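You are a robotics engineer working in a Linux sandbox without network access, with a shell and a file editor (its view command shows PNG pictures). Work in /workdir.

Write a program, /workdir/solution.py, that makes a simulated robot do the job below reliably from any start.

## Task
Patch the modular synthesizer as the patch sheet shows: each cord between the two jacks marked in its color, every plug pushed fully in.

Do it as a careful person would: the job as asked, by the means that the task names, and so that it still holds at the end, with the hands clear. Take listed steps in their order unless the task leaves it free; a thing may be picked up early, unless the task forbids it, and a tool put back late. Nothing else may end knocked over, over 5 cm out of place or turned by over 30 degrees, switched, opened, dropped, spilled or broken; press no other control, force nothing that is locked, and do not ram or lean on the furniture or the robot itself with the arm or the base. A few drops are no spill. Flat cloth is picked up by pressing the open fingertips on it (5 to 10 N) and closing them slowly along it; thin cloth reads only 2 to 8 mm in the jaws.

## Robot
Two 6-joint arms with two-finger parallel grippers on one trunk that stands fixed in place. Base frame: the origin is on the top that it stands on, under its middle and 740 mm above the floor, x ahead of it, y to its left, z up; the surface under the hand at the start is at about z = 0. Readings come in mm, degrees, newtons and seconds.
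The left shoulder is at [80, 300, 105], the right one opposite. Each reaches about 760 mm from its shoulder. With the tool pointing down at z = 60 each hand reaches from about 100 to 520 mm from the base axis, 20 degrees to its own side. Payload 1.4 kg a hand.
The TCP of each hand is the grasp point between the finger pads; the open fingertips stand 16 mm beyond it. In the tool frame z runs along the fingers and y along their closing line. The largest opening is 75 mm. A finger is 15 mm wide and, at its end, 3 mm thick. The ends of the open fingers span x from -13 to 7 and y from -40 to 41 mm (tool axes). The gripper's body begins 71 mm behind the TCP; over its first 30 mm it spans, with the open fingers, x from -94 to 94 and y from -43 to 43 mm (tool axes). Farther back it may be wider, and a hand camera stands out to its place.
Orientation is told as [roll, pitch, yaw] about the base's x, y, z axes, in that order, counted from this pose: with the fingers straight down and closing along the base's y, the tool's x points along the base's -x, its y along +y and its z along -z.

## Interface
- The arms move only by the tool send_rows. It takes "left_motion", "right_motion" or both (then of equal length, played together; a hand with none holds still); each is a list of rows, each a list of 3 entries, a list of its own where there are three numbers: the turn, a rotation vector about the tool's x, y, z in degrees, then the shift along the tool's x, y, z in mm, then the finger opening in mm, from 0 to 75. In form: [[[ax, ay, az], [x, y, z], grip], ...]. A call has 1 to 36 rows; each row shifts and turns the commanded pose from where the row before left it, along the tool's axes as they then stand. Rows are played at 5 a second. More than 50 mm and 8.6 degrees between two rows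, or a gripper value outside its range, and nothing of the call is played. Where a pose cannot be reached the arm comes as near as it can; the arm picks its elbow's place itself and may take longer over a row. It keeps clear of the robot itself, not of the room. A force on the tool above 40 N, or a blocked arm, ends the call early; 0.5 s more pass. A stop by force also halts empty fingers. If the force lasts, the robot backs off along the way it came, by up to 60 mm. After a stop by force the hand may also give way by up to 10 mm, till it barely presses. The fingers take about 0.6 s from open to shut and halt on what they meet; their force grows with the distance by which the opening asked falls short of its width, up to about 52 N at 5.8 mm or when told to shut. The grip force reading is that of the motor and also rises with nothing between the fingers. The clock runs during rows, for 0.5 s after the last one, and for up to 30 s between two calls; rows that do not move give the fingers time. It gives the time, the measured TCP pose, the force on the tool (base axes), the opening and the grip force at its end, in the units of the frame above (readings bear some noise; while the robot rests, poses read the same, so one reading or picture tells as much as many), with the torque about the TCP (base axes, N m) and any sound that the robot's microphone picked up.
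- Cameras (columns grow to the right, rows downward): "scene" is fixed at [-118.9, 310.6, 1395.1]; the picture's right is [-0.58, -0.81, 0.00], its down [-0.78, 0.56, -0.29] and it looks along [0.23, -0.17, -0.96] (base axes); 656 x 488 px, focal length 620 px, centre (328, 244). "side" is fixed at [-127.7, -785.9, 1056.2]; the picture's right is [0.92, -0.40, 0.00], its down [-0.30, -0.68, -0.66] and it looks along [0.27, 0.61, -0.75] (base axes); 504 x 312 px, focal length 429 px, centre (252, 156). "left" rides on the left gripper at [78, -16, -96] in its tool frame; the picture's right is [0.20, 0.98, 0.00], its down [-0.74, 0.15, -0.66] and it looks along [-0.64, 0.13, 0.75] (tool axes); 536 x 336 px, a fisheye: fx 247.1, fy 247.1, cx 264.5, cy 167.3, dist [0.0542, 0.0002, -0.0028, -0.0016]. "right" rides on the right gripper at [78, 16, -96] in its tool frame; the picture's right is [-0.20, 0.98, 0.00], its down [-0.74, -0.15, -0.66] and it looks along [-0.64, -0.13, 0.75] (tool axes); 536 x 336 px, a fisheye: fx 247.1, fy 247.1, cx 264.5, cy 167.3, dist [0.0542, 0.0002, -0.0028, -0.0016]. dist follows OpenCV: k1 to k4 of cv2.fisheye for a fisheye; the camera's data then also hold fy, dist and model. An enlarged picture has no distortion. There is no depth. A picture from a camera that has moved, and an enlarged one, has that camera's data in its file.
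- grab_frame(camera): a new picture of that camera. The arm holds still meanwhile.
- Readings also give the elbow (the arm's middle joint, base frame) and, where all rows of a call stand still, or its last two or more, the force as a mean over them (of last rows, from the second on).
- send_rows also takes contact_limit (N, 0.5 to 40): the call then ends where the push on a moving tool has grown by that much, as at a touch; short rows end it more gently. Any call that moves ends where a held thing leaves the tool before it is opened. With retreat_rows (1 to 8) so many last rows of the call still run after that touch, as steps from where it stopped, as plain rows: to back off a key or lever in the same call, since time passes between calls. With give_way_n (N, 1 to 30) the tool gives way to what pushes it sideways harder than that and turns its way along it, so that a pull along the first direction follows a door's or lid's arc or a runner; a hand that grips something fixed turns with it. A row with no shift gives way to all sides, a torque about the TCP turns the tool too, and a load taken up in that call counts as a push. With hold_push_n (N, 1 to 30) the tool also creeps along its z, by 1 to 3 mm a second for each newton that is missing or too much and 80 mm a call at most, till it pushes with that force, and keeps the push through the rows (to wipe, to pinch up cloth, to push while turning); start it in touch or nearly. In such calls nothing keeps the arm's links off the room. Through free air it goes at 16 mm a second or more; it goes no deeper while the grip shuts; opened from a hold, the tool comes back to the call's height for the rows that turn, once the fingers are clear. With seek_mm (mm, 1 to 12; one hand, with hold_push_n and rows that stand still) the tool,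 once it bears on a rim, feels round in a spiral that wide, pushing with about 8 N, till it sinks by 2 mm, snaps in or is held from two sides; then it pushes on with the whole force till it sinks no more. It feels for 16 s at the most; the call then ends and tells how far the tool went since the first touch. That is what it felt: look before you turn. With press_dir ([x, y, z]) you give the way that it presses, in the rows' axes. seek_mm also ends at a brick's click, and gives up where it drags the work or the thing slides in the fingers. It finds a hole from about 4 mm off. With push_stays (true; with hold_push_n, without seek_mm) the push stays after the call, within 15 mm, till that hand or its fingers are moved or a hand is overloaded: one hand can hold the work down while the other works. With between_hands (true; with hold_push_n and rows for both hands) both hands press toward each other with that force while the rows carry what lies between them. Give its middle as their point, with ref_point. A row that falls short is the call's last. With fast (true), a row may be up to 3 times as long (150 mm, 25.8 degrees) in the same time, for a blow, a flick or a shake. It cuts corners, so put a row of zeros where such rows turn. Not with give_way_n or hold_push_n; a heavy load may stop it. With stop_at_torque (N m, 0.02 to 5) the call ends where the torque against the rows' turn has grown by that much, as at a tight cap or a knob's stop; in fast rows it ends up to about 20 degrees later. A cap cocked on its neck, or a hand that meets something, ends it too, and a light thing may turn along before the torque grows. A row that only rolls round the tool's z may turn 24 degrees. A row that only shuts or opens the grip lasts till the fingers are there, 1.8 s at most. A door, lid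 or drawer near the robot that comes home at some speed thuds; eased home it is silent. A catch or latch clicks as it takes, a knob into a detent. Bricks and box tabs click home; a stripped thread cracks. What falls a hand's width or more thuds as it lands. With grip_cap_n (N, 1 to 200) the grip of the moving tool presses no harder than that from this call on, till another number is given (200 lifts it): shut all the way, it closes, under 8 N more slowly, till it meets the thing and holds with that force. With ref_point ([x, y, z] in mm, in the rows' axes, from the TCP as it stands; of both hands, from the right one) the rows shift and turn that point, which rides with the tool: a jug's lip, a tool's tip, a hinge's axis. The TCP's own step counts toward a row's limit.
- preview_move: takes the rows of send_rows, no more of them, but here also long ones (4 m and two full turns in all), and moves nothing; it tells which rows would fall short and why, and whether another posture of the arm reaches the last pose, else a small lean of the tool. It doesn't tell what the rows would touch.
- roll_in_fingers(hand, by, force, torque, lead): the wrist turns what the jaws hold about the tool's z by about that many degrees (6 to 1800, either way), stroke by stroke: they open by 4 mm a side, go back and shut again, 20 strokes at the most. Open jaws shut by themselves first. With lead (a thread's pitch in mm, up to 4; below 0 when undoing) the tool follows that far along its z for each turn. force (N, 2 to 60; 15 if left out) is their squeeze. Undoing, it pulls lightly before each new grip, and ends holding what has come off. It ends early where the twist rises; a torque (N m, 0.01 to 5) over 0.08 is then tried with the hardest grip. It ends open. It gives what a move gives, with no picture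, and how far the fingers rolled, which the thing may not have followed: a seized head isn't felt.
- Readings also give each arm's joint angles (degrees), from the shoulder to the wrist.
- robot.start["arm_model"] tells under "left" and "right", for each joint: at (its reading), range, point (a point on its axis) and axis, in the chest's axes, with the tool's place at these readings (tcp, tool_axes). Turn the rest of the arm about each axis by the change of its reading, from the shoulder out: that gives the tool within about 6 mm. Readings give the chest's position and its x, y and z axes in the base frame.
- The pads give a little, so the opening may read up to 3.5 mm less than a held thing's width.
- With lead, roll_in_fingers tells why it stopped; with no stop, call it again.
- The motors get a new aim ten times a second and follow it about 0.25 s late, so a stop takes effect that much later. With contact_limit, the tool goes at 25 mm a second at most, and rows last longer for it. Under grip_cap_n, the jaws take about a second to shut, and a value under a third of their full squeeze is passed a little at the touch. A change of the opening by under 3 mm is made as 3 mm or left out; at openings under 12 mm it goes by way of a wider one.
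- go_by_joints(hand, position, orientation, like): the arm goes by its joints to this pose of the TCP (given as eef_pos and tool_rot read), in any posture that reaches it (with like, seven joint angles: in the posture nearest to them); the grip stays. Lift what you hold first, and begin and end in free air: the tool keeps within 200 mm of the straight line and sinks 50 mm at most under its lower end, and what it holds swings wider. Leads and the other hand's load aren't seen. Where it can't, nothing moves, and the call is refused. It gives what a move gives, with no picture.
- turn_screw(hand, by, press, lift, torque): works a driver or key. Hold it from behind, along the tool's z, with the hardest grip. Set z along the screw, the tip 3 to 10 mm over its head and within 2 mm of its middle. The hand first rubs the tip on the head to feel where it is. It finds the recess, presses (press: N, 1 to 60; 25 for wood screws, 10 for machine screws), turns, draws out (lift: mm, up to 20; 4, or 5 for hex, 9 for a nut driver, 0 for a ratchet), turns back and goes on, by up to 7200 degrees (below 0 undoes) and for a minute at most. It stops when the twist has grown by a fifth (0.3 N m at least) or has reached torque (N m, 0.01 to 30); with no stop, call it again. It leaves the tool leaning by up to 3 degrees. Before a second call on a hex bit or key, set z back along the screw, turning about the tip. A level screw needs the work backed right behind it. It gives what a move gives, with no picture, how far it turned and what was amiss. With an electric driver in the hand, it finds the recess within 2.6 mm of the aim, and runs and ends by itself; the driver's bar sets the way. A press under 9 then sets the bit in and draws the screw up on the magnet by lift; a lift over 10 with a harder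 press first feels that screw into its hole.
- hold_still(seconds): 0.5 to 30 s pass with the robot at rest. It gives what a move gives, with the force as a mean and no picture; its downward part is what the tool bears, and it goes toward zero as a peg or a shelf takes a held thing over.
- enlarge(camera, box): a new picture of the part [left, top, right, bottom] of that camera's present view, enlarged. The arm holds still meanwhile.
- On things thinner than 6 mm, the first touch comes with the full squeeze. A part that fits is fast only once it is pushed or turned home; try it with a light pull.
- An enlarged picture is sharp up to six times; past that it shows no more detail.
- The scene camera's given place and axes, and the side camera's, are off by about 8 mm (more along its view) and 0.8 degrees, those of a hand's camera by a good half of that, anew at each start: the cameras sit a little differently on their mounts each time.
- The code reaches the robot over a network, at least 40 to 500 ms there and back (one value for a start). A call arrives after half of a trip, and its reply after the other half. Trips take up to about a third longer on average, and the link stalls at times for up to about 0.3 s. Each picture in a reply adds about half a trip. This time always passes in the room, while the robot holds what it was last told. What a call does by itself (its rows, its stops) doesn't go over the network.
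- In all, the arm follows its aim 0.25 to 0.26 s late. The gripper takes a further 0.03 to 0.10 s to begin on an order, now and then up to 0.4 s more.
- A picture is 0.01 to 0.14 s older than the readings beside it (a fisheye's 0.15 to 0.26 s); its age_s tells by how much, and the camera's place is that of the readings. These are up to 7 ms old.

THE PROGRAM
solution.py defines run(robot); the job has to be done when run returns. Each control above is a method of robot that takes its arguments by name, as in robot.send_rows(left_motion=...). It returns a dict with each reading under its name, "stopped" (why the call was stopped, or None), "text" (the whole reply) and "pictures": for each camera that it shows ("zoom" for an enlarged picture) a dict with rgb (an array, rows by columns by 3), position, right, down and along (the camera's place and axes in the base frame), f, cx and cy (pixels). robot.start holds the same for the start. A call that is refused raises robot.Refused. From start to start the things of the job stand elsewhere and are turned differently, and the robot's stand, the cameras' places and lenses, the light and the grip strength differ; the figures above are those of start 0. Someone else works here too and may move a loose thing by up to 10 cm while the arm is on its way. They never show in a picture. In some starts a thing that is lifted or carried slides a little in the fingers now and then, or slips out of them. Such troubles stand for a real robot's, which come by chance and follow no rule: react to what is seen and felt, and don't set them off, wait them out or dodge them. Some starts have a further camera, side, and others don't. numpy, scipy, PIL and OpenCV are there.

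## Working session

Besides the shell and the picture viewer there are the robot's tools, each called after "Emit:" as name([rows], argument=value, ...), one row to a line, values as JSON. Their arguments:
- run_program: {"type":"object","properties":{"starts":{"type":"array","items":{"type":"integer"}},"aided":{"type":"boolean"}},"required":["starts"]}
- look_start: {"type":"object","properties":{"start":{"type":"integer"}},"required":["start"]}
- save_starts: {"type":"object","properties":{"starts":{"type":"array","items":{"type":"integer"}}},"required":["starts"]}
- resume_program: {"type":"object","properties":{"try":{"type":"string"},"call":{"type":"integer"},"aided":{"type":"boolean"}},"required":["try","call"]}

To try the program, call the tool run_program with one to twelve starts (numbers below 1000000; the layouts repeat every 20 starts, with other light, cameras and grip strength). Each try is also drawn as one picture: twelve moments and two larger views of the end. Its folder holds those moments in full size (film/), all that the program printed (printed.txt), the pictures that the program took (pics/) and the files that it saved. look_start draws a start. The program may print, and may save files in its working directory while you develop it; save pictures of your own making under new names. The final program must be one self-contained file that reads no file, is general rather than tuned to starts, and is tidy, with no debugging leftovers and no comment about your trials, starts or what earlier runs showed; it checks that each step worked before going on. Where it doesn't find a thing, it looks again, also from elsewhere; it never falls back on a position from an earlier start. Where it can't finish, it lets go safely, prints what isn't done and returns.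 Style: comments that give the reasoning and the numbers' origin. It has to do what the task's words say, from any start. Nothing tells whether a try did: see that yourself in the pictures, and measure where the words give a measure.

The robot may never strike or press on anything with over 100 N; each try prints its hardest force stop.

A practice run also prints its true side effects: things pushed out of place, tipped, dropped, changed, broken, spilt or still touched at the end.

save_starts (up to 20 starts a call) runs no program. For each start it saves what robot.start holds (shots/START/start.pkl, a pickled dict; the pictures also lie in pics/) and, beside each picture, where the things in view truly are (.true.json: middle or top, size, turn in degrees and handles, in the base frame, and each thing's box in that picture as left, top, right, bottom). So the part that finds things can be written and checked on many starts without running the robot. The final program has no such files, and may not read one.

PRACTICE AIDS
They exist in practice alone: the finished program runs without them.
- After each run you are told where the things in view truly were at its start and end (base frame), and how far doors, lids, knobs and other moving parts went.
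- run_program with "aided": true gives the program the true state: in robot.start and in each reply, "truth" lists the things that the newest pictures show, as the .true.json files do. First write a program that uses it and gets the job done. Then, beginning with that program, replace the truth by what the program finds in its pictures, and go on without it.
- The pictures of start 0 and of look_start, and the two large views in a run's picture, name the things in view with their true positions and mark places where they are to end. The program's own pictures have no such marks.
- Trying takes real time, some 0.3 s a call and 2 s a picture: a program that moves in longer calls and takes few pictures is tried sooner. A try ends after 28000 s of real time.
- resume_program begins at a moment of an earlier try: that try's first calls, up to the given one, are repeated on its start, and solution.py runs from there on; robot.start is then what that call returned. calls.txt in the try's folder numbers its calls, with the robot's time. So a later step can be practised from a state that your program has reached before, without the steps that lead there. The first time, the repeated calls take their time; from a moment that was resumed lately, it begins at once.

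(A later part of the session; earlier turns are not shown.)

```bash
cd /workdir && sed -n '421,$p' m/g_job.py
```

```text
        self.held = None
        hand.command(opening=26, rest=4)

    def work_in(self, hand, tip):
        """Push a plug down on its jack's spring; returns how deep it is.

        Four degrees aslant it jams, so it is rocked until it slides: first against the way that
        its cord turns it in the fingers.
        """
        for tilt in (4, 4, -12, -4, 0):
            self.push(hand, tip, [4, 8, 11, 14])
            p, R = hand.pose()
            pivot, R = p + R @ tip, R @ turn(-tilt * SIDEWAYS)
            if pivot[2] < PANEL_TOP - 15 or not tilt:
                return PANEL_TOP - pivot[2]
            hand.line((pivot - R @ tip, R), step=0.8, free=False, push=(tip, -11 * UP))

    @staticmethod
    def push(hand, tip, *stages):
        """Push a plug straight down by stages of forces, and ease off; True if it snapped in.

        A command that merely lies below the plug would bend the soft wrist and jam the shaft,
        so each joint is given the very torque of a vertical push.
        """
        hand.has_heard('snap')
        for forces in stages:
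            try:
                hand.command([hand.pushing(hand.q, tip, -force * UP) for force in forces])
            except Trouble:  # the plug's jump into the jack can trip the arm's force stop
                return hand.has_heard('snap')
            snapped = hand.has_heard('snap')
            if snapped:
                hand.command([hand.pushing(hand.q, tip, -20 * UP)])
                break
        hand.command(np.linspace(hand.aim_q, hand.q, 4)[1:])
        return snapped

    def reach_standing(self, jack, hand=None):
        """Bring a hand's open fingers to both sides of a standing plug; returns the hand.

        After a failure it comes from another side, as a cord may hang where a finger went.
        """
        liked = (0, 60, -60, 30, -30)[self.failures[self.plan.standing[jack].colour] % 5]
        choice, hand = min(((self.plan.insertion(h, HELD_UPRIGHT, jack, 28, liked), h)
                            for h in ([hand] if hand else self.hands)), key=lambda c: cost_of(c[0]))
        if choice is None:
            raise Trouble(f'{jack_name(jack)} is out of reach')
        R = choice.poses[0][1]
        p, ahead = self.plan.standing[jack].middle - R @ DEEP_PINCH, unit(R[:, 0] * [1, 1, 0])
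        # Coming down in front of the plug, the fingers brush its cord back and don't pinch it.
        self.travel(hand, p + 14 * ahead + 40 * UP, R, opening=28)
        if not hand.take_bearings(self.panel) and self.panel_has_moved():
            raise Trouble('the synthesizer has moved')
        self.standing_proud(hand, jack)
        hand.line((self.plan.standing[jack].middle - R @ DEEP_PINCH + 14 * ahead + 8 * UP, R),
                  step=12)
        return hand

    def grip_standing(self, hand, jack, force):
        """Close the open fingers deep on a plug that stands between them; returns how it is held.

        They close lightly first, since a cord that is caught beside the plug must not be crushed.
        """
        plug, R = self.plan.standing[jack], hand.pose()[1]
        R = turn(np.degrees(np.cross(R[:, 1], -UP * R[2, 1]))) @ R
        p, ahead = plug.middle - R @ DEEP_PINCH, unit(R[:, 0] * [1, 1, 0])
        for again in (True, True, False):
            hand.settle(p, R, 1.0)
            hand.command(opening=0, rest=7, grip_cap_n=LIGHT_GRIP)
            if 11 < hand.width < 14.5:
                hand.command(rest=3, grip_cap_n=force)
                return plug.seen_from(*hand.pose())
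            if hand.width < 3:
                self.forget(jack)
                break
            if again:  # out to the front and in again, with the fingers close to the barrel
                hand.command(opening=26, rest=3)
                hand.line((p + 20 * ahead + 8 * UP, R), step=10, free=False)
                hand.command(opening=19, rest=3)
        raise Trouble(f'the {plug.colour} plug in {jack_name(jack)} was not gripped')

    def push_home(self, hand, jack):
        """Grip the plug anew, so that nothing strains it sideways, push it home and check it."""
        colour = self.plan.standing[jack].colour
        tip = self.grip_standing(hand, jack, FULL_GRIP).at(0)
        if self.plan.standing[jack].at(0)[2] > PANEL_TOP - 15:
            self.work_in(hand, tip)
        snapped = self.push(hand, tip, [6, 12, 17, 21, 24, 26], [28], [30], [32], [33.5])
        self.let_go(hand, 35)
        hand.take_bearings(self.panel)
        proud = self.standing_proud(hand, jack)
        # A cord in front of the plug can mislead the camera by some millimetres, but hardly by 8.
        # A plug that is home already can't snap again; that is believed only at a second push.
        if not (snapped if proud is None else proud < 8 and snapped
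                or proud < 1 and self.failures[colour]):
            raise Trouble(f'the plug is not home in {jack_name(jack)}')
        self.plan.standing[jack] = self.plug_in(jack, colour)
        self.seated.add(jack)

    def pull_out(self, hand, jack):
        """Take out the plug that stands between the fingers, held as if it had been swung."""
        self.held = self.grip_standing(hand, jack, FULL_GRIP)
        p, R = hand.pose()
        depth = PANEL_TOP - self.forget(jack).at(0)[2]
        for force in (0, 8, 16, 24):
            hand.line((p + (depth + 10) * UP, R), step=7, free=False,
                      push=(self.held.at(0), force * UP))
            if hand.pose()[0][2] > p[2] + depth:
                hand.command(rest=1, grip_cap_n=FIRM_GRIP)
                hand.has_heard('pop')
                return
        self.plan.standing[jack], self.held = self.plug_in(jack, self.held.colour, depth), None
        raise Trouble(f'the plug did not come out of {jack_name(jack)}')

    def let_go(self, hand, up):
        hand.command(opening=26, rest=4, grip_cap_n=FIRM_GRIP)
        self.held = None
        p, R = hand.pose()
        self.glide(hand, p + up * UP, R, free=False)

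    def lay_down(self, hand, spot):
        choice = self.plan.laying(hand, self.held, spot)
        if choice is None:
            raise Trouble('no place to lay the plug')
        p, R = choice.poses[0]
        self.travel(hand, p + 20 * UP, R)
        hand.settle(p + 10 * UP, R, 2)
        hand.line((p, R), step=5, free=False)
        self.let_go(hand, 30)

    def draw_out(self, colour):
        """Lift a cord high by one end and lay it down again, so that its other end comes free."""
        jack = self.jacks_holding(colour)[0]
        hand = self.reach_standing(jack)
        self.pull_out(hand, jack)
        self.rise(hand)
        hand.command(rest=2, grip_cap_n=2 * LIGHT_GRIP)
        spot = self.free_spot(hand, self.panel.world([60, 300 * np.sign(hand.chain.points[0, 1]), 0]))
        p, R = hand.pose()
        for point in (p, spot.at(-120)):
            self.glide(hand, point, R, HANGING_HEIGHT, free=False)
        self.last_seen[colour] = spot.at(-60)
        self.lay_down(hand, spot)

    def free_spot(self, hand, near):
        for _, spot in self.plan.spots(self.held, near):
            if self.plan.laying(hand, self.held, spot):
                return spot
        raise Trouble('there is no place to lay the plug')

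    # ---- deciding

    def must_pass(self, colour, jack, other):
        """Whether the cord's other end would yet have to pass an end that is in this own jack.

        Each such pass twists the cord, and two of them kink it.
        """
        second, = set(self.patch[colour]) - {jack}
        sides = np.array([self.panel.local(other.middle)[1], JACKS[second, 1]]) - JACKS[jack, 1]
        return sides.prod() < -100

    def destination(self, hand, plug, other):
        """(cost, jack): one of a plug's own if the hand and the cord reach it, else one to rest in.

        A plug that rests loosely in a spare jack drags nothing, and either hand can take it on.
        """
        own = [jack for jack in self.patch[plug.colour] if jack not in self.plan.standing]
        anchored = any(other is standing for standing in self.plan.standing.values())
        ways = []
        for jack in set(range(len(JACKS))) - set(self.plan.standing):
            span = cord_needed(other, self.hole(jack))
            # A loose end is dragged along, and should stay out on the open mat.
            cost = 3 * shortfall(SLACK, span) if anchored else 0.6 * shortfall(170, span)
            if jack in own:
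                cost += 30 * self.must_pass(plug.colour, jack, other) * anchored
            else:
                cost += (45 + 25 * (jack - 8 in self.plan.standing)
                         + 0.1 * norm(JACKS[own] - JACKS[jack]).min())
            ways.append((cost, jack))
        best = np.inf, None
        for cost, jack in sorted(ways):
            if cost < best[0]:
                cost += cost_of(self.plan.insertion(hand, HELD_UPRIGHT, jack))
                best = min(best, (cost, jack), key=lambda way: way[0])
        return best

    def carry_to(self, hand, jack, other, measured):
        """Take the held plug to a jack; it is swung upright first unless it is known to be."""
        colour = self.held.colour
        for _ in range(4):
            if not measured:
                self.swing_upright(hand, other.at(PLUG_END))
            measured = False
            if angle_in_fingers(self.held) >= FLATTEST:
                try:
                    self.enter(hand, jack)
                    break
                except Missed:
                    hand.command(rest=1, grip_cap_n=FIRM_GRIP)
        else:
            raise Trouble(f'the {colour} plug would not go into {jack_name(jack)}')
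        if jack in self.patch[colour]:
            self.push_home(hand, jack)
        else:
            self.let_go(hand, 35)

    def bring(self, plug, other):
        """Lay a plug that is turned the wrong way, or too far off, where it can be taken on."""
        grasps = [(choice.cost + 20 * backward, hand, backward) for hand in self.hands
                  for backward in (False, True)
                  for choice in [self.plan.grasp(hand, plug, backward)] if choice]
        best = np.inf, None, None, None
        for cost, spot in self.plan.spots(plug, other.at(PLUG_END))[:200]:
            if not grasps or cost + min(g[0] for g in grasps) >= best[0]:
                break
            ways = []
            for effort, hand, backward in grasps:
                held = Plug(plug.colour, PINCH, heading(180 * backward, 0 if backward else 8))
                ways.append((effort + cost_of(self.plan.laying(hand, held, spot)), hand, backward))
            effort, hand, backward = min(ways, key=lambda way: way[0])
            if cost + effort < best[0]:
                cost += effort + min(cost_of(self.plan.grasp(h, spot)) for h in self.hands)
                best = min(best, (cost, spot, hand, backward), key=lambda way: way[0])
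        _, spot, hand, backward = best
        if spot is not None:
            self.pick(hand, plug, backward)
            self.last_seen[plug.colour] = spot.middle
            self.lay_down(hand, spot)
        return spot is not None

    def finish(self, colour):
        """Both ends are in their jacks: push one home, setting it in anew if that has failed."""
        jack = self.open_jacks(colour)[0]
        hand = self.reach_standing(jack)
        if self.failures[colour] % 3 == 2:
            self.pull_out(hand, jack)
            self.carry_to(hand, jack, self.plan.standing[self.jacks_holding(colour)[0]], True)
        else:
            self.push_home(hand, jack)

    def move_loose(self, colour):
        """Take an end off the mat, the one nearer to the case first."""
        loose = sorted(self.plan.lying(colour), key=lambda plug: self.panel.distance(plug.middle))
        ends = loose + [self.plan.standing[jack] for jack in self.jacks_holding(colour)]
        ways = []
        for (k, plug), hand in itertools.product(enumerate(loose), self.hands):
            other = ends[-1 - k]  # the plug itself, if the other end is hidden
            cost = cost_of(self.plan.grasp(hand, plug)) + 60 * k
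            if cost < np.inf:
                cost += cost_of(self.plan.swing(hand, HELD_LEVEL, other.at(PLUG_END)))
                more, jack = self.destination(hand, plug, other)
                ways.append((cost + more, hand, plug, jack, other))
        cost, hand, plug, jack, other = min(ways, key=lambda way: way[0], default=[np.inf] * 5)
        if cost < np.inf:
            self.last_seen[colour] = (other if len(loose) == 2 else plug).middle
            self.pick(hand, plug)
            self.carry_to(hand, jack, other, False)
        elif not any(self.bring(plug, ends[-1 - k]) for k, plug in enumerate(loose)):
            self.mistaken += loose
            raise Trouble(f"a {colour} plug {'cannot be reached' if loose else 'was not found'}")

    def move_resting(self, colour):
        """Both ends stand in jacks: take one that isn't in its own nearer to it."""
        jacks, ways = self.jacks_holding(colour), []
        for source, hand in itertools.product(set(jacks) - set(self.patch[colour]), self.hands):
            plug, other = (self.plan.standing[jack] for jack in (source, sum(jacks) - source))
            cost, jack = self.destination(hand, plug, other)
            cost += cost_of(self.plan.insertion(hand, HELD_UPRIGHT, source, 28))
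            # The end that lags behind goes first, as it lets the other one reach farther.
            cost -= 0.1 * norm(JACKS[self.open_jacks(colour)] - JACKS[source]).min()
            ways.append((cost, hand, source, jack, other))
        cost, hand, source, jack, other = min(ways, key=lambda way: way[0])
        if cost == np.inf:
            raise Trouble(f'a jack of the {colour} cord cannot be reached')
        self.pull_out(self.reach_standing(source, hand), source)
        self.carry_to(hand, jack, other, True)

    def advance(self, colour):
        """Do the next thing that this cord needs."""
        if self.ends_missing(colour) and self.failures[colour] % 4 != 3:
            self.search(colour)
        jacks = self.jacks_holding(colour)
        if set(jacks) == set(self.patch[colour]):
            self.finish(colour)
        elif len(jacks) == 2:
            self.move_resting(colour)
        elif jacks and self.failures[colour] % 4 == 3:
            self.draw_out(colour)
        else:
            self.move_loose(colour)

    def recover(self):
        """After trouble: lay down what is still held, and get the fingers open and clear."""
        for hand in self.hands:
            try:
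                if self.held is not None and hand.opening == 0 and hand.width > 5:
                    ends = [self.hole(jack) for jack in self.jacks_holding(self.held.colour)]
                    ends.append(self.last_seen.get(self.held.colour, hand.p))
                    self.lay_down(hand, self.free_spot(hand, ends[0]))
            finally:
                if hand.opening == 0:
                    self.let_go(hand, 25)
        self.held = None

    def hindrance(self, colour):
        """How much this cord, once it is in, will be in the way of the cords still to come.

        From a front jack it arches over the back jack behind it, and toward its other end.
        """
        to_come = [c for c in self.patch if c != colour and self.open_jacks(c)]
        wanted, total = sum(map(self.open_jacks, to_come), []), 0
        for jack, second in itertools.permutations(self.patch[colour]):
            total += 2 * (jack + 8 in wanted)
            total += jack < 8 and jack + 8 + np.sign(second % 8 - jack) in wanted
        return total

    def next_colour(self):
        """A cord that is half done; else the least hindering and nearest; None if none is left.

        A cord that keeps failing waits until the others are done.
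        """
        def rank(colour):
            nearness = [self.panel.distance(plug.middle) for plug in self.plan.lying(colour)]
            return (self.failures[colour] // 6, -len(self.jacks_holding(colour)),
                    self.hindrance(colour), min(nearness, default=999))
        left = [c for c in self.patch if self.open_jacks(c) and self.failures[c] < 12]
        return min(left, key=rank, default=None)

    def all_home(self):
        """Look at every plug once more: work on later cords may have pulled one up."""
        popped = [hand.has_heard('pop') for hand in self.hands]
        for jack in sorted(self.seated, key=lambda jack: jack % 8):
            proud = self.inspect(jack)
            if any(popped) if proud is None else proud > 5:
                self.seated.discard(jack)
        return self.next_colour() is None

    def prepare(self):
        for hand in self.hands:
            hand.swing(hand.q + [0, 0, -12, -8, 0, 0], PARKED)
        self.panel = self.find_panel()
        self.plan = Planner(self.panel, self.hands, self.panel.world(SHEET_DOTS + [350, 0, -61]))
        for hand in self.hands:
            self.calibrate(hand)
        for hand in self.hands:
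            self.park(hand)
        reading = next(filter(None, (read_sheet(v, self.panel) for v in self.sheet_views())), None)
        if reading is None:
            raise Trouble('the patch sheet could not be read')
        self.patch, self.plan.sheet = reading

    def work(self):
        self.prepare()
        for _ in range(70):  # a cord takes about four steps if nothing goes wrong
            colour = None
            try:
                self.recover()
                self.survey()
                colour = self.next_colour()
                if colour is not None:
                    self.advance(colour)
                    self.failures[colour] = 0
                elif self.all_home():
                    return
            except (Trouble, self.robot.Refused) as trouble:
                print(f'Trying again: {trouble}.')
                if colour is not None:
                    self.failures[colour] += 1

    def leave(self):
        """Take the hands clear, and tell what isn't done."""
        for step in [self.recover] + [functools.partial(self.park, hand) for hand in self.hands]:
            try:
                step()
            except (Trouble, self.robot.Refused) as trouble:
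                print(f'While clearing the hands: {trouble}.')
        left = [f'{colour} in {jack_name(jack)}' for colour in self.patch
                for jack in self.open_jacks(colour)]
        print('Not done: ' + (', '.join(left) or 'any cord') + '.' if left or not self.patch
              else 'All cords are patched and all plugs are home.')


def run(robot):
    job = Job(robot)
    try:
        job.work()
    except (Trouble, robot.Refused) as trouble:
        print(f'Giving up: {trouble}.')
    job.leave()
```

```bash
cd /workdir && sed -n 1,32p m/f_plan.py; cat m/d_sheet.py; cat dbg.py; cat lg.sh; cat ed.py; cat lib.py; cat sv.py; nproc; free -g
```

```text
# --------------------------------------------------------------------------------- the planning

PINCH = np.array([-3.0, 0, 9])  # where in the tool the pads hold a barrel that lies on the mat
DEEP_PINCH = np.array([-3.0, 0, 6])  # and where they can hold one that stands in a jack
UPRIGHT = 67.0  # the angle from the tool's x to a plug that has been swung upright
SWING_LEAN = 90 - UPRIGHT  # so the tool leans this much while it holds a plug vertical
PARKED = np.array([-105.0, 10, 80, 75, 90, 0])  # outward, out of the fixed camera's way
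SLACK = 315.0  # of a cord's 370 mm, what is left to span while one end is carried over the case
HELD_LEVEL, HELD_UPRIGHT = (Plug('', PINCH, heading(0, angle)) for angle in (22, UPRIGHT))
FINGER_SHAPE = [  # z in the tool, the two edges' x, thickness
    (16, -6, 5, 3), (4, -17, 7, 5), (-10, -30, 9, 7), (-28, -50, 10, 13), (-46, -94, 10, 19)]


def tool_axes(azimuth, lean, roll=0.0):
    """The tool with its x (camera side) toward the azimuth, the fingers leaning that way."""
    x, z = heading(azimuth, lean), heading(azimuth, lean - 90)
    return turn(roll * heading(azimuth)) @ np.stack([x, np.cross(z, x), z], 1)


def angle_in_fingers(held):
    return np.degrees(np.arctan2(held.way[2], held.way[0]))


def gripper_points(hand, opening):
    """Points all over the gripper in the tool's frame: 8 on the fingertips first, 8 on the camera last."""
    levels = np.concatenate([np.linspace(a, b, 3)[:2] for a, b in zip(FINGER_SHAPE, FINGER_SHAPE[1:])]
                            + [FINGER_SHAPE[-1:]])
    fingers = [[x, side * (opening / 2 + thick), z] for z, back, front, thick in levels
               for x in np.linspace(back, front, 4 if z > -10 else 7) for side in (-1, 1)]
    body = list(itertools.product(np.linspace(-96, 10, 7), (-43, 0, 43), (-65, -100)))
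    camera = hand.mount_p + [13, 0, -15] + 12 * np.array(list(itertools.product((-1, 1), repeat=3)))
    return np.vstack([fingers, body, camera])
# ------------------------------------------------------------------------------------ the sheet
# It leans back by 30 degrees behind the mat and draws the sixteen jacks as the panel has them:
# a coloured disc where a plug belongs, else a small dark dot. Places as measured on it, from the
# middle of the front row's drawing, with their heights over the table.

SHEET_DOTS = np.array([[25.0 * row, 168.0 - 48 * column, 103.0 + 43 * row]
                       for row in (0, 1) for column in range(8)])


def read_sheet(view, panel):
    """{colour: [jack, jack]} and where the sheet stands, or None if this view doesn't tell."""
    per_mm = view.f / norm(panel.world([370, 0, 60]) - view.p)
    image = view.rgb.astype(np.float32)
    paper = cv2.morphologyEx(image, cv2.MORPH_CLOSE, np.ones((int(24 * per_mm) | 1,) * 2))
    ink = (1 - (image / (paper + 1)).min(2)) * (paper.min(2) > 0.6 * paper.max(2))
    spots = cv2.GaussianBlur(ink, (0, 0), 2.5 * per_mm) - cv2.GaussianBlur(ink, (0, 0), 9 * per_mm)

    def search(xs, ys, yaws):
        shifts = np.array([[x, y, -PANEL_TOP] for x in xs for y in ys])
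        best = -np.inf, None, None
        for yaw in yaws:
            dots = panel.world(shifts[:, None] + SHEET_DOTS @ turn(yaw * UP).T)
            # Every dot has to be there, so a strong one doesn't make up for a missing one.
            score = np.tanh(view.sample(spots, dots) / 0.2).mean(1)
            if score.max() > best[0]:
                best = score.max(), (*shifts[score.argmax(), :2], yaw), dots[score.argmax()]
        return best

    _, (x, y, yaw), _ = search(np.arange(280, 500, 4), np.arange(-260, 260, 4), range(-30, 31, 2))
    near = np.arange(-4, 4.1, 1)
    score, _, dots = search(x + near, y + near, yaw + near / 3)
    if score < 0.6 or not view.sees(dots, 3).all():
        return None
    # Within 4 mm of a dot's middle a disc is all colour, while a line drawn across is not.
    on_sheet = np.array([unit(dots[0] - dots[1]), unit(dots[8] - dots[0])])
    patches = dots[:, None] + np.mgrid[-4:5, -4:5].reshape(2, -1).T @ on_sheet
    tints = np.array([np.median(view.sample(tint_of(view, colour), patches), 1)
                      for colour in COLOURS])
    patch = {}
    for jack in np.flatnonzero(tints.max(0) > 0.1):
        patch.setdefault(list(COLOURS)[tints[:, jack].argmax()], []).append(int(jack))
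    unused = np.delete(view.sample(image.max(2) / (paper.max(2) + 1), patches).min(1),
                       sum(patch.values(), []))
    if not patch or any(len(jacks) != 2 for jacks in patch.values()) or (unused > 0.6).any():
        return None
    return patch, dots



# ---------------- development only
import pickle,time,os,functools,traceback
np.set_printoptions(precision=1,suppress=True,linewidth=200)
LOGF=open('log.txt','w'); J={}; T0=time.time()
def log(*a):
    j=J.get('job'); t=max(h.reply['time'] for h in j.hands) if j else 0
    print('%4.0f'%t,*a,file=LOGF,flush=True)
def fp(p,loc=True):
    pan=J['job'].panel; m=pan.local(p.middle) if loc else p.middle; w=p.way@pan.R if loc else p.way
    if not loc: return '%s %.0f,%.0f a%.0f s%.2f'%(m.round().astype(int)[::2],m[1],wrapped(azimuth_of(w)),angle_in_fingers(p),p.score)
    return '%s%s az%.0f r%.0f'%(p.colour[0],m.round().astype(int),azimuth_of(w)%360,np.degrees(np.arcsin(w[2])))
N=[0]
def save(tag,im):
    N[0]+=1; cv2.imwrite('d%03d_%s.jpg'%(N[0],tag),im[...,::-1],[1,85]); return N[0]
def draw(v,ps):
    im=v.rgb.copy()
    for p in ps:
        for u in v.pixel(outline_points(v,p.middle[None],p.way[None])[0])[0]: cv2.circle(im,tuple(int(x*16) for x in np.clip(u,-99,999)),24 if len(ps)==1 else 10,(255,0,255),-1,cv2.LINE_AA,4)
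    return im
def wrap(cls,name,pre=None,post=None):
    f=getattr(cls,name) if cls else globals()[name]
    def g(*a,**k):
        if pre: pre(*a,**k)
        r=f(*a,**k)
        if post: post(r,*a,**k)
        return r
    setattr(cls,name,g) if cls else globals().__setitem__(name,g)
def az(h): return '%.0f'%(azimuth_of(h.pose()[1][:,0]@J['job'].panel.R)%360)
def hs(h): return '%s p%s f%s w%.1f'%(h.side[0],J['job'].panel.local(h.pose()[0]),h.force,h.width)
def keep(tag,**k):
    def plain(o):
        if isinstance(o,View): return dict(cls='View',**{a:(cv2.imencode('.jpg',b[...,::-1],[1,97])[1] if a=='rgb' else b) for a,b in o.__dict__.items() if a!='maps'})
        if isinstance(o,Plug): return dict(cls='Plug',**o.__dict__)
        if isinstance(o,Panel): return dict(cls='Panel',o=o.o,R=o.R)
        if isinstance(o,dict): return {a:plain(b) for a,b in o.items()}
        if isinstance(o,(list,tuple)): return [plain(b) for b in o]
        return o
    pickle.dump(plain(k),open('k%03d_%s.pkl'%(N[0],tag),'wb'))
class Spy:
    def __init__(s,r): s.r=r; s.truth={}
    def __getattr__(s,n):
        f=getattr(s.r,n)
        if n not in('send_rows','enlarge','go_by_joints','preview_move'): return f
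        def g(**k):
            r=f(**k); J[n]=J.get(n,0)+1
            if n=='send_rows' and (r['stopped'] or 'short' in r['text']): log('TEXT',[l for l in r['text'].split('\n') if 'short' in l or 'stop' in l])
            for x in re.findall('heard:(.*)',r['text']):
                if 'snap' not in x: log('   heard',x)
            if r.get('truth'): J.setdefault('truth',[]).append(r['truth']); J['truth']=J['truth'][-4:]
            return r
        return g
_init=Job.__init__
def _i(s,robot): _init(s,Spy(robot)); J['job']=s
Job.__init__=_i
wrap(Job,'calibrate',post=lambda r,s,h:h.side=='right' and log('cal',[len(h.sightings) for h in s.hands],s.panel.o))
def _sv(r,s):
    n=save('survey',np.vstack([np.hstack([draw(v,s.plan.loose) for v in s.plan.views[k:k+2]]) for k in(0,2)]))
    keep('survey',views=s.plan.views,panel=s.panel,truth=J.get('truth'),standing=s.plan.standing,loose=s.plan.loose)
    c=s.next_colour(); log('SURVEY',n,'%d/%d'%(len(s.plan.loose),12-len(s.plan.standing)),*[fp(p)+' z%.0f'%p.score for p in s.plan.loose if p.colour==c],'real %.0f'%(time.time()-T0))
wrap(Job,'survey',post=_sv)
def _fit(r,views,guess,side,spread,widths,tries=600,**k):
    if tries>200 and norm(guess.middle)>60:
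        n=save('fit',np.hstack([draw(v,[r]) for v in views])); keep('fit',views=views,guess=guess,fit=r)
        log('     fit',n,fp(r),'s%.2f'%r.score,[round(likeness(v,r)) for v in views])
wrap(None,'fit_plug',post=_fit)
def tilt(h,c):
    T=[t for t in (J.get('truth') or [[]])[-1] if t['name']==c+' patch plug' and norm(np.array(t['centre'])-h.pose()[0])<70]
    return 'T%s/%.0f'%([round(t.get('tilt',-1)) for t in T],np.degrees(np.arccos(-(h.pose()[1]@J['job'].held.way)[2])))
_mh=Job.measure_held
def measure_held(s,h,*a):
    g=copy.copy(s.held); J['views']=None
    try: _mh(s,h,*a)
    finally:
        r=s.held; views=[J['lah']]; n=save('fit',np.hstack([draw(v,[r]) for v in views])); keep('held',views=views,guess=g,fit=r)
        log('     held',n,fp(r,False),'w%.1f'%h.width,'a%.0f'%angle_in_fingers(g),tilt(h,r.colour) if len(a[0])>1 else '')
Job.measure_held=measure_held
wrap(Job,'look_at_held',post=lambda r,s,h:J.__setitem__('lah',r))
wrap(Job,'pick',pre=lambda s,h,p,b=False:log(' pick',h.side[0],'back' if b else ''),post=lambda r,s,h,p,b=False:log(' picked',hs(h)))
wrap(Job,'reach_standing',pre=lambda s,j,h=None:log(' reach',j))
wrap(Job,'pull_out',post=lambda r,s,h,j:log('   took',h.side[0],fp(s.held,False),'az',az(h),'w%.1f'%h.width))
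def _ln(r,h,*poses,**k):
    if k.get('push') and abs(k['push'][1][2])<1e-6:
        p,R=poses[-1]; t=unit(k['push'][1]); norm(t)>.5 and log('  %.1f>%.0f'%(norm(k['push'][1]),J['job'].panel.local(h.pose()[0]+h.pose()[1]@PINCH)[0]-BACK_WALL))
wrap(Hand,'line',post=_ln)
wrap(Job,'enter',pre=lambda s,h,j:log(' enter',j),post=lambda r,s,h,j:log('   in az',az(h)))
_td=Job.touch_down
def td(h,p,R):
    r=_td(h,p,R); log('   t%.1f'%r); return r
Job.touch_down=staticmethod(td)
wrap(Job,'grip_standing',pre=lambda s,h,j,f:J.__setitem__('gs',1))
wrap(Hand,'command',post=lambda r,h,*a,**k:k.get('opening')==0 and k.get('rest')==7 and not 11<h.width<14.5 and log('   grip w=%.1f az'%h.width,az(h)))
_push=Job.push
def push(h,tip,*f):
    n=J.get('send_rows'); r=_push(h,tip,*f); p,R=h.pose(); log('   pushed',f[-1][-1],'n%d'%(J['send_rows']-n),'%.1f'%(PANEL_TOP-(p+R@tip)[2]),'snap' if r else ''); return r
Job.push=staticmethod(push)
wrap(Job,'lay_down',pre=lambda s,h,p:log(' lay',h.side,fp(p)))
wrap(Job,'push_home',post=lambda r,s,h,j:log('   SEATED',j))
wrap(None,'drawn_back',post=lambda r,v,p:(log('   back',r,save('back',draw(v,[p]))),keep('back',views=[v],fit=p,r=r)))
def _si(r,s,view,c):
    if view.p[2]<900: log('  close',save('search',draw(view,[p for p in r if p.score>-6])),*[fp(p)+' z%.0f'%p.score for p in r if p.score>-6]); keep('search',views=[view],panel=s.panel,truth=J.get('truth'),colour=c)
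wrap(Job,'sightings',post=_si)
wrap(Job,'forget',pre=lambda s,j:s.held is None and log('  GONE',j))
wrap(Panel,'follow',post=lambda r,s,v:r and log('  PANEL MOVED',s.o))
Missed.__init__=lambda s,m:(Exception.__init__(s,m),log('   missed:',m))[0]
wrap(Hand,'take_bearings',post=lambda r,s,p:r or log('   no bearings'))
wrap(Hand,'settle',post=lambda r,s,p,R,w=0.7:w<=1 and log('   settle',s.pose()[0]-p))
wrap(Job,'inspect',pre=lambda s,j:log(' inspect',j))
wrap(Job,'draw_out',pre=lambda s,c:log(' DRAW OUT',c))
_print=print
def print(*a,**k):
    if 'file' in k: _print(*a,**k)
    else:
        s=J['job']; log('!!',*a,save('trouble',s.scene_at(s.panel.world([60,0,0]),230).rgb))
def run(robot):
    try: s=Job(robot); VARIANT(s); s.work(); s.leave()
    except Exception: log('CRASH',traceback.format_exc().replace('\n',' // ')[-500:])
    s=J['job']; save('end',s.scene_at(s.panel.world([60,0,0]),200).rgb); log('END seated',len(s.seated),'previews',J.get('preview_move'),'real %.0f'%(time.time()-T0))
#!/bin/sh
# compact log: lg.sh RUN FROM TO [extra grep -v pattern]
awk -v a=${2:-0} -v b=${3:-99999} '$1>=a && $1<=b' /workdir/runs/$1/log.txt | grep -v "settle\|picked\|TEXT\|^ *[0-9]*  *fit\|[0-9]>-*[0-9]*$\|${4:-zzzz}" | sed -e 's/  */ /g; s/\[ /[/g; s/ real [0-9]*//; s/Trying again: //; s/ w1[23]\.[0-9]//; s/pushed 14 n[0-9]/e/; s/pushed 33.5 /P/; s/\. /  /g; s/\.\]/]/g; s/^ //; s/; the commanded.*//; s/the [a-z]* arm stopped (stopped//; s/ (the readings.*//; s/ -*[0-9],-*[0-9] a/ a/; s/ s0\.[12][0-9] a-*[0-9]*//; s/back -*0\.[0-9]* [0-9]*$/b0/; s/in az/az/; s/ r-*[0-9]* z/ z/g; s/ a6[67] s0.00//' | awk '{t=$1; $1=""; if($2=="SURVEY") {$2=""; printf "\n%s%s",t,$0} else printf "|%s",substr($0,2)} END{print ""}'
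def _f(f): return '/workdir/m/'+f+'.py' if '.' not in f else f
def sub(f,a,b):
    s=open(_f(f)).read()
    if s.count(a)!=1: print('EDIT FAILED',f,s.count(a),a[:70]); return
    open(_f(f),'w').write(s.replace(a,b))
def between(f,a,z,b):
    s=open(_f(f)).read(); i=s.find(a); j=s.find(z,i+1) if z else len(s)
    if s.count(a)!=1 or j<0: print('EDIT FAILED',f,s.count(a),j,a[:70]); open('/workdir/failed.txt','a').write(b); return
    open(_f(f),'w').write(s[:i]+b+s[j:])
import glob,pickle,json,sys,time
for f in sorted(glob.glob('/workdir/m/*.py')): exec(compile(open(f).read(),f,'exec'))
np.set_printoptions(precision=1,suppress=True,linewidth=160)
def revive(o):
    if isinstance(o,dict) and 'cls' in o:
        x=object.__new__(globals()[o['cls']]); x.__dict__.update(o)
        if o['cls']=='View':
            x.maps={}
            if x.rgb.ndim<3: x.rgb=cv2.imdecode(x.rgb,1)[...,::-1].copy()
        return x
    if isinstance(o,dict): return {k:revive(v) for k,v in o.items()}
    if isinstance(o,(list,tuple)): return [revive(i) for i in o]
    return o
def load(f): return revive(pickle.load(open(f,'rb')))
def start(n): return pickle.load(open(f'/workdir/shots/{n}/start.pkl','rb'))
def sheetof(ims,cols,w,out='/workdir/v/a.png'):
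    ims=[cv2.resize(i,(w,int(i.shape[0]*w/i.shape[1])),interpolation=cv2.INTER_AREA) for i in ims]; h=max(i.shape[0] for i in ims)
    ims=[np.pad(i if i.ndim==3 else np.dstack([i]*3),((0,h-i.shape[0]),(0,0),(0,0))) for i in ims]; ims+=[ims[0]*0]*(-len(ims)%cols)
    cv2.imwrite(out,np.vstack([np.hstack(ims[k:k+cols]) for k in range(0,len(ims),cols)])[...,::-1].astype(np.uint8))
def dots(im,uv,c=(255,0,255),r=1):
    for u in np.reshape(uv,(-1,2)): cv2.circle(im,tuple(int(round(x*16)) for x in u),int(r*16),c,-1,cv2.LINE_AA,4)
    return im
def pic(f):
    j=json.load(open(f.replace('.png','.json'))); j['rgb']=cv2.imread(f)[...,::-1].copy(); return j
def run_tiles(run):
    "panel and the surveys' tiles of a run"
    fs=sorted(glob.glob('/workdir/runs/%s/pics/*.png'%run),key=lambda f:int(f.split('/')[-1].split('_')[0]))
    sc=View(pic([f for f in fs if 'scene' in f][1])); z=[]
    for f in fs:
        if 'zoom' in f and json.load(open(f.replace('.png','.json')))['position'][2]>900: z.append(f)
    pan=Panel([View(pic(f)) for f in z[:2]],*rough_panel(sc))
    z=z[3:]; return pan,[[f for f in z[k:k+4]] for k in range(0,len(z)-3,4)]
# sv.py RUN cols width n1 n2 ... : montage of debug pictures; n:k = k-th tile of a survey / k-th half of a two-view fit
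import sys,glob,cv2,numpy as np
run,cols,w=sys.argv[1],int(sys.argv[2]),int(sys.argv[3]); ims=[]
for a in sys.argv[4:]:
    if '/' in a: run,a=a.split('/')
    n,*k=a.split(':'); f=glob.glob('/workdir/runs/%s/d%03d_*.jpg'%(run,int(n)))[0]; im=cv2.imread(f)
    if 'survey' in f and k: k=int(k[0]); h,ww=im.shape[0]//2,im.shape[1]//2; im=im[k//2*h:k//2*h+h,k%2*ww:k%2*ww+ww]
    elif 'fit' in f and im.shape[1]>1.5*im.shape[0]: k=int(k[0]) if k else 1; ww=im.shape[1]//2; im=im[:,k*ww:k*ww+ww]
    im=cv2.resize(im,(w,im.shape[0]*w//im.shape[1]),interpolation=cv2.INTER_AREA); cv2.putText(im,a,(3,14),0,.5,(0,255,255),1); ims.append(im)
ims+=[ims[0][:1]*0]*(-len(ims)%cols); rows=[]
for k in range(0,len(ims),cols):
    h=max(i.shape[0] for i in ims[k:k+cols]); rows.append(np.hstack([np.pad(i,((0,h-i.shape[0]),(0,0),(0,0))) for i in ims[k:k+cols]]))
cv2.imwrite('/workdir/v/a.png',np.vstack(rows))
2
               total        used        free      shared  buff/cache   available
Mem:               3           0           3           0           0           3
Swap:              0           0           0
```

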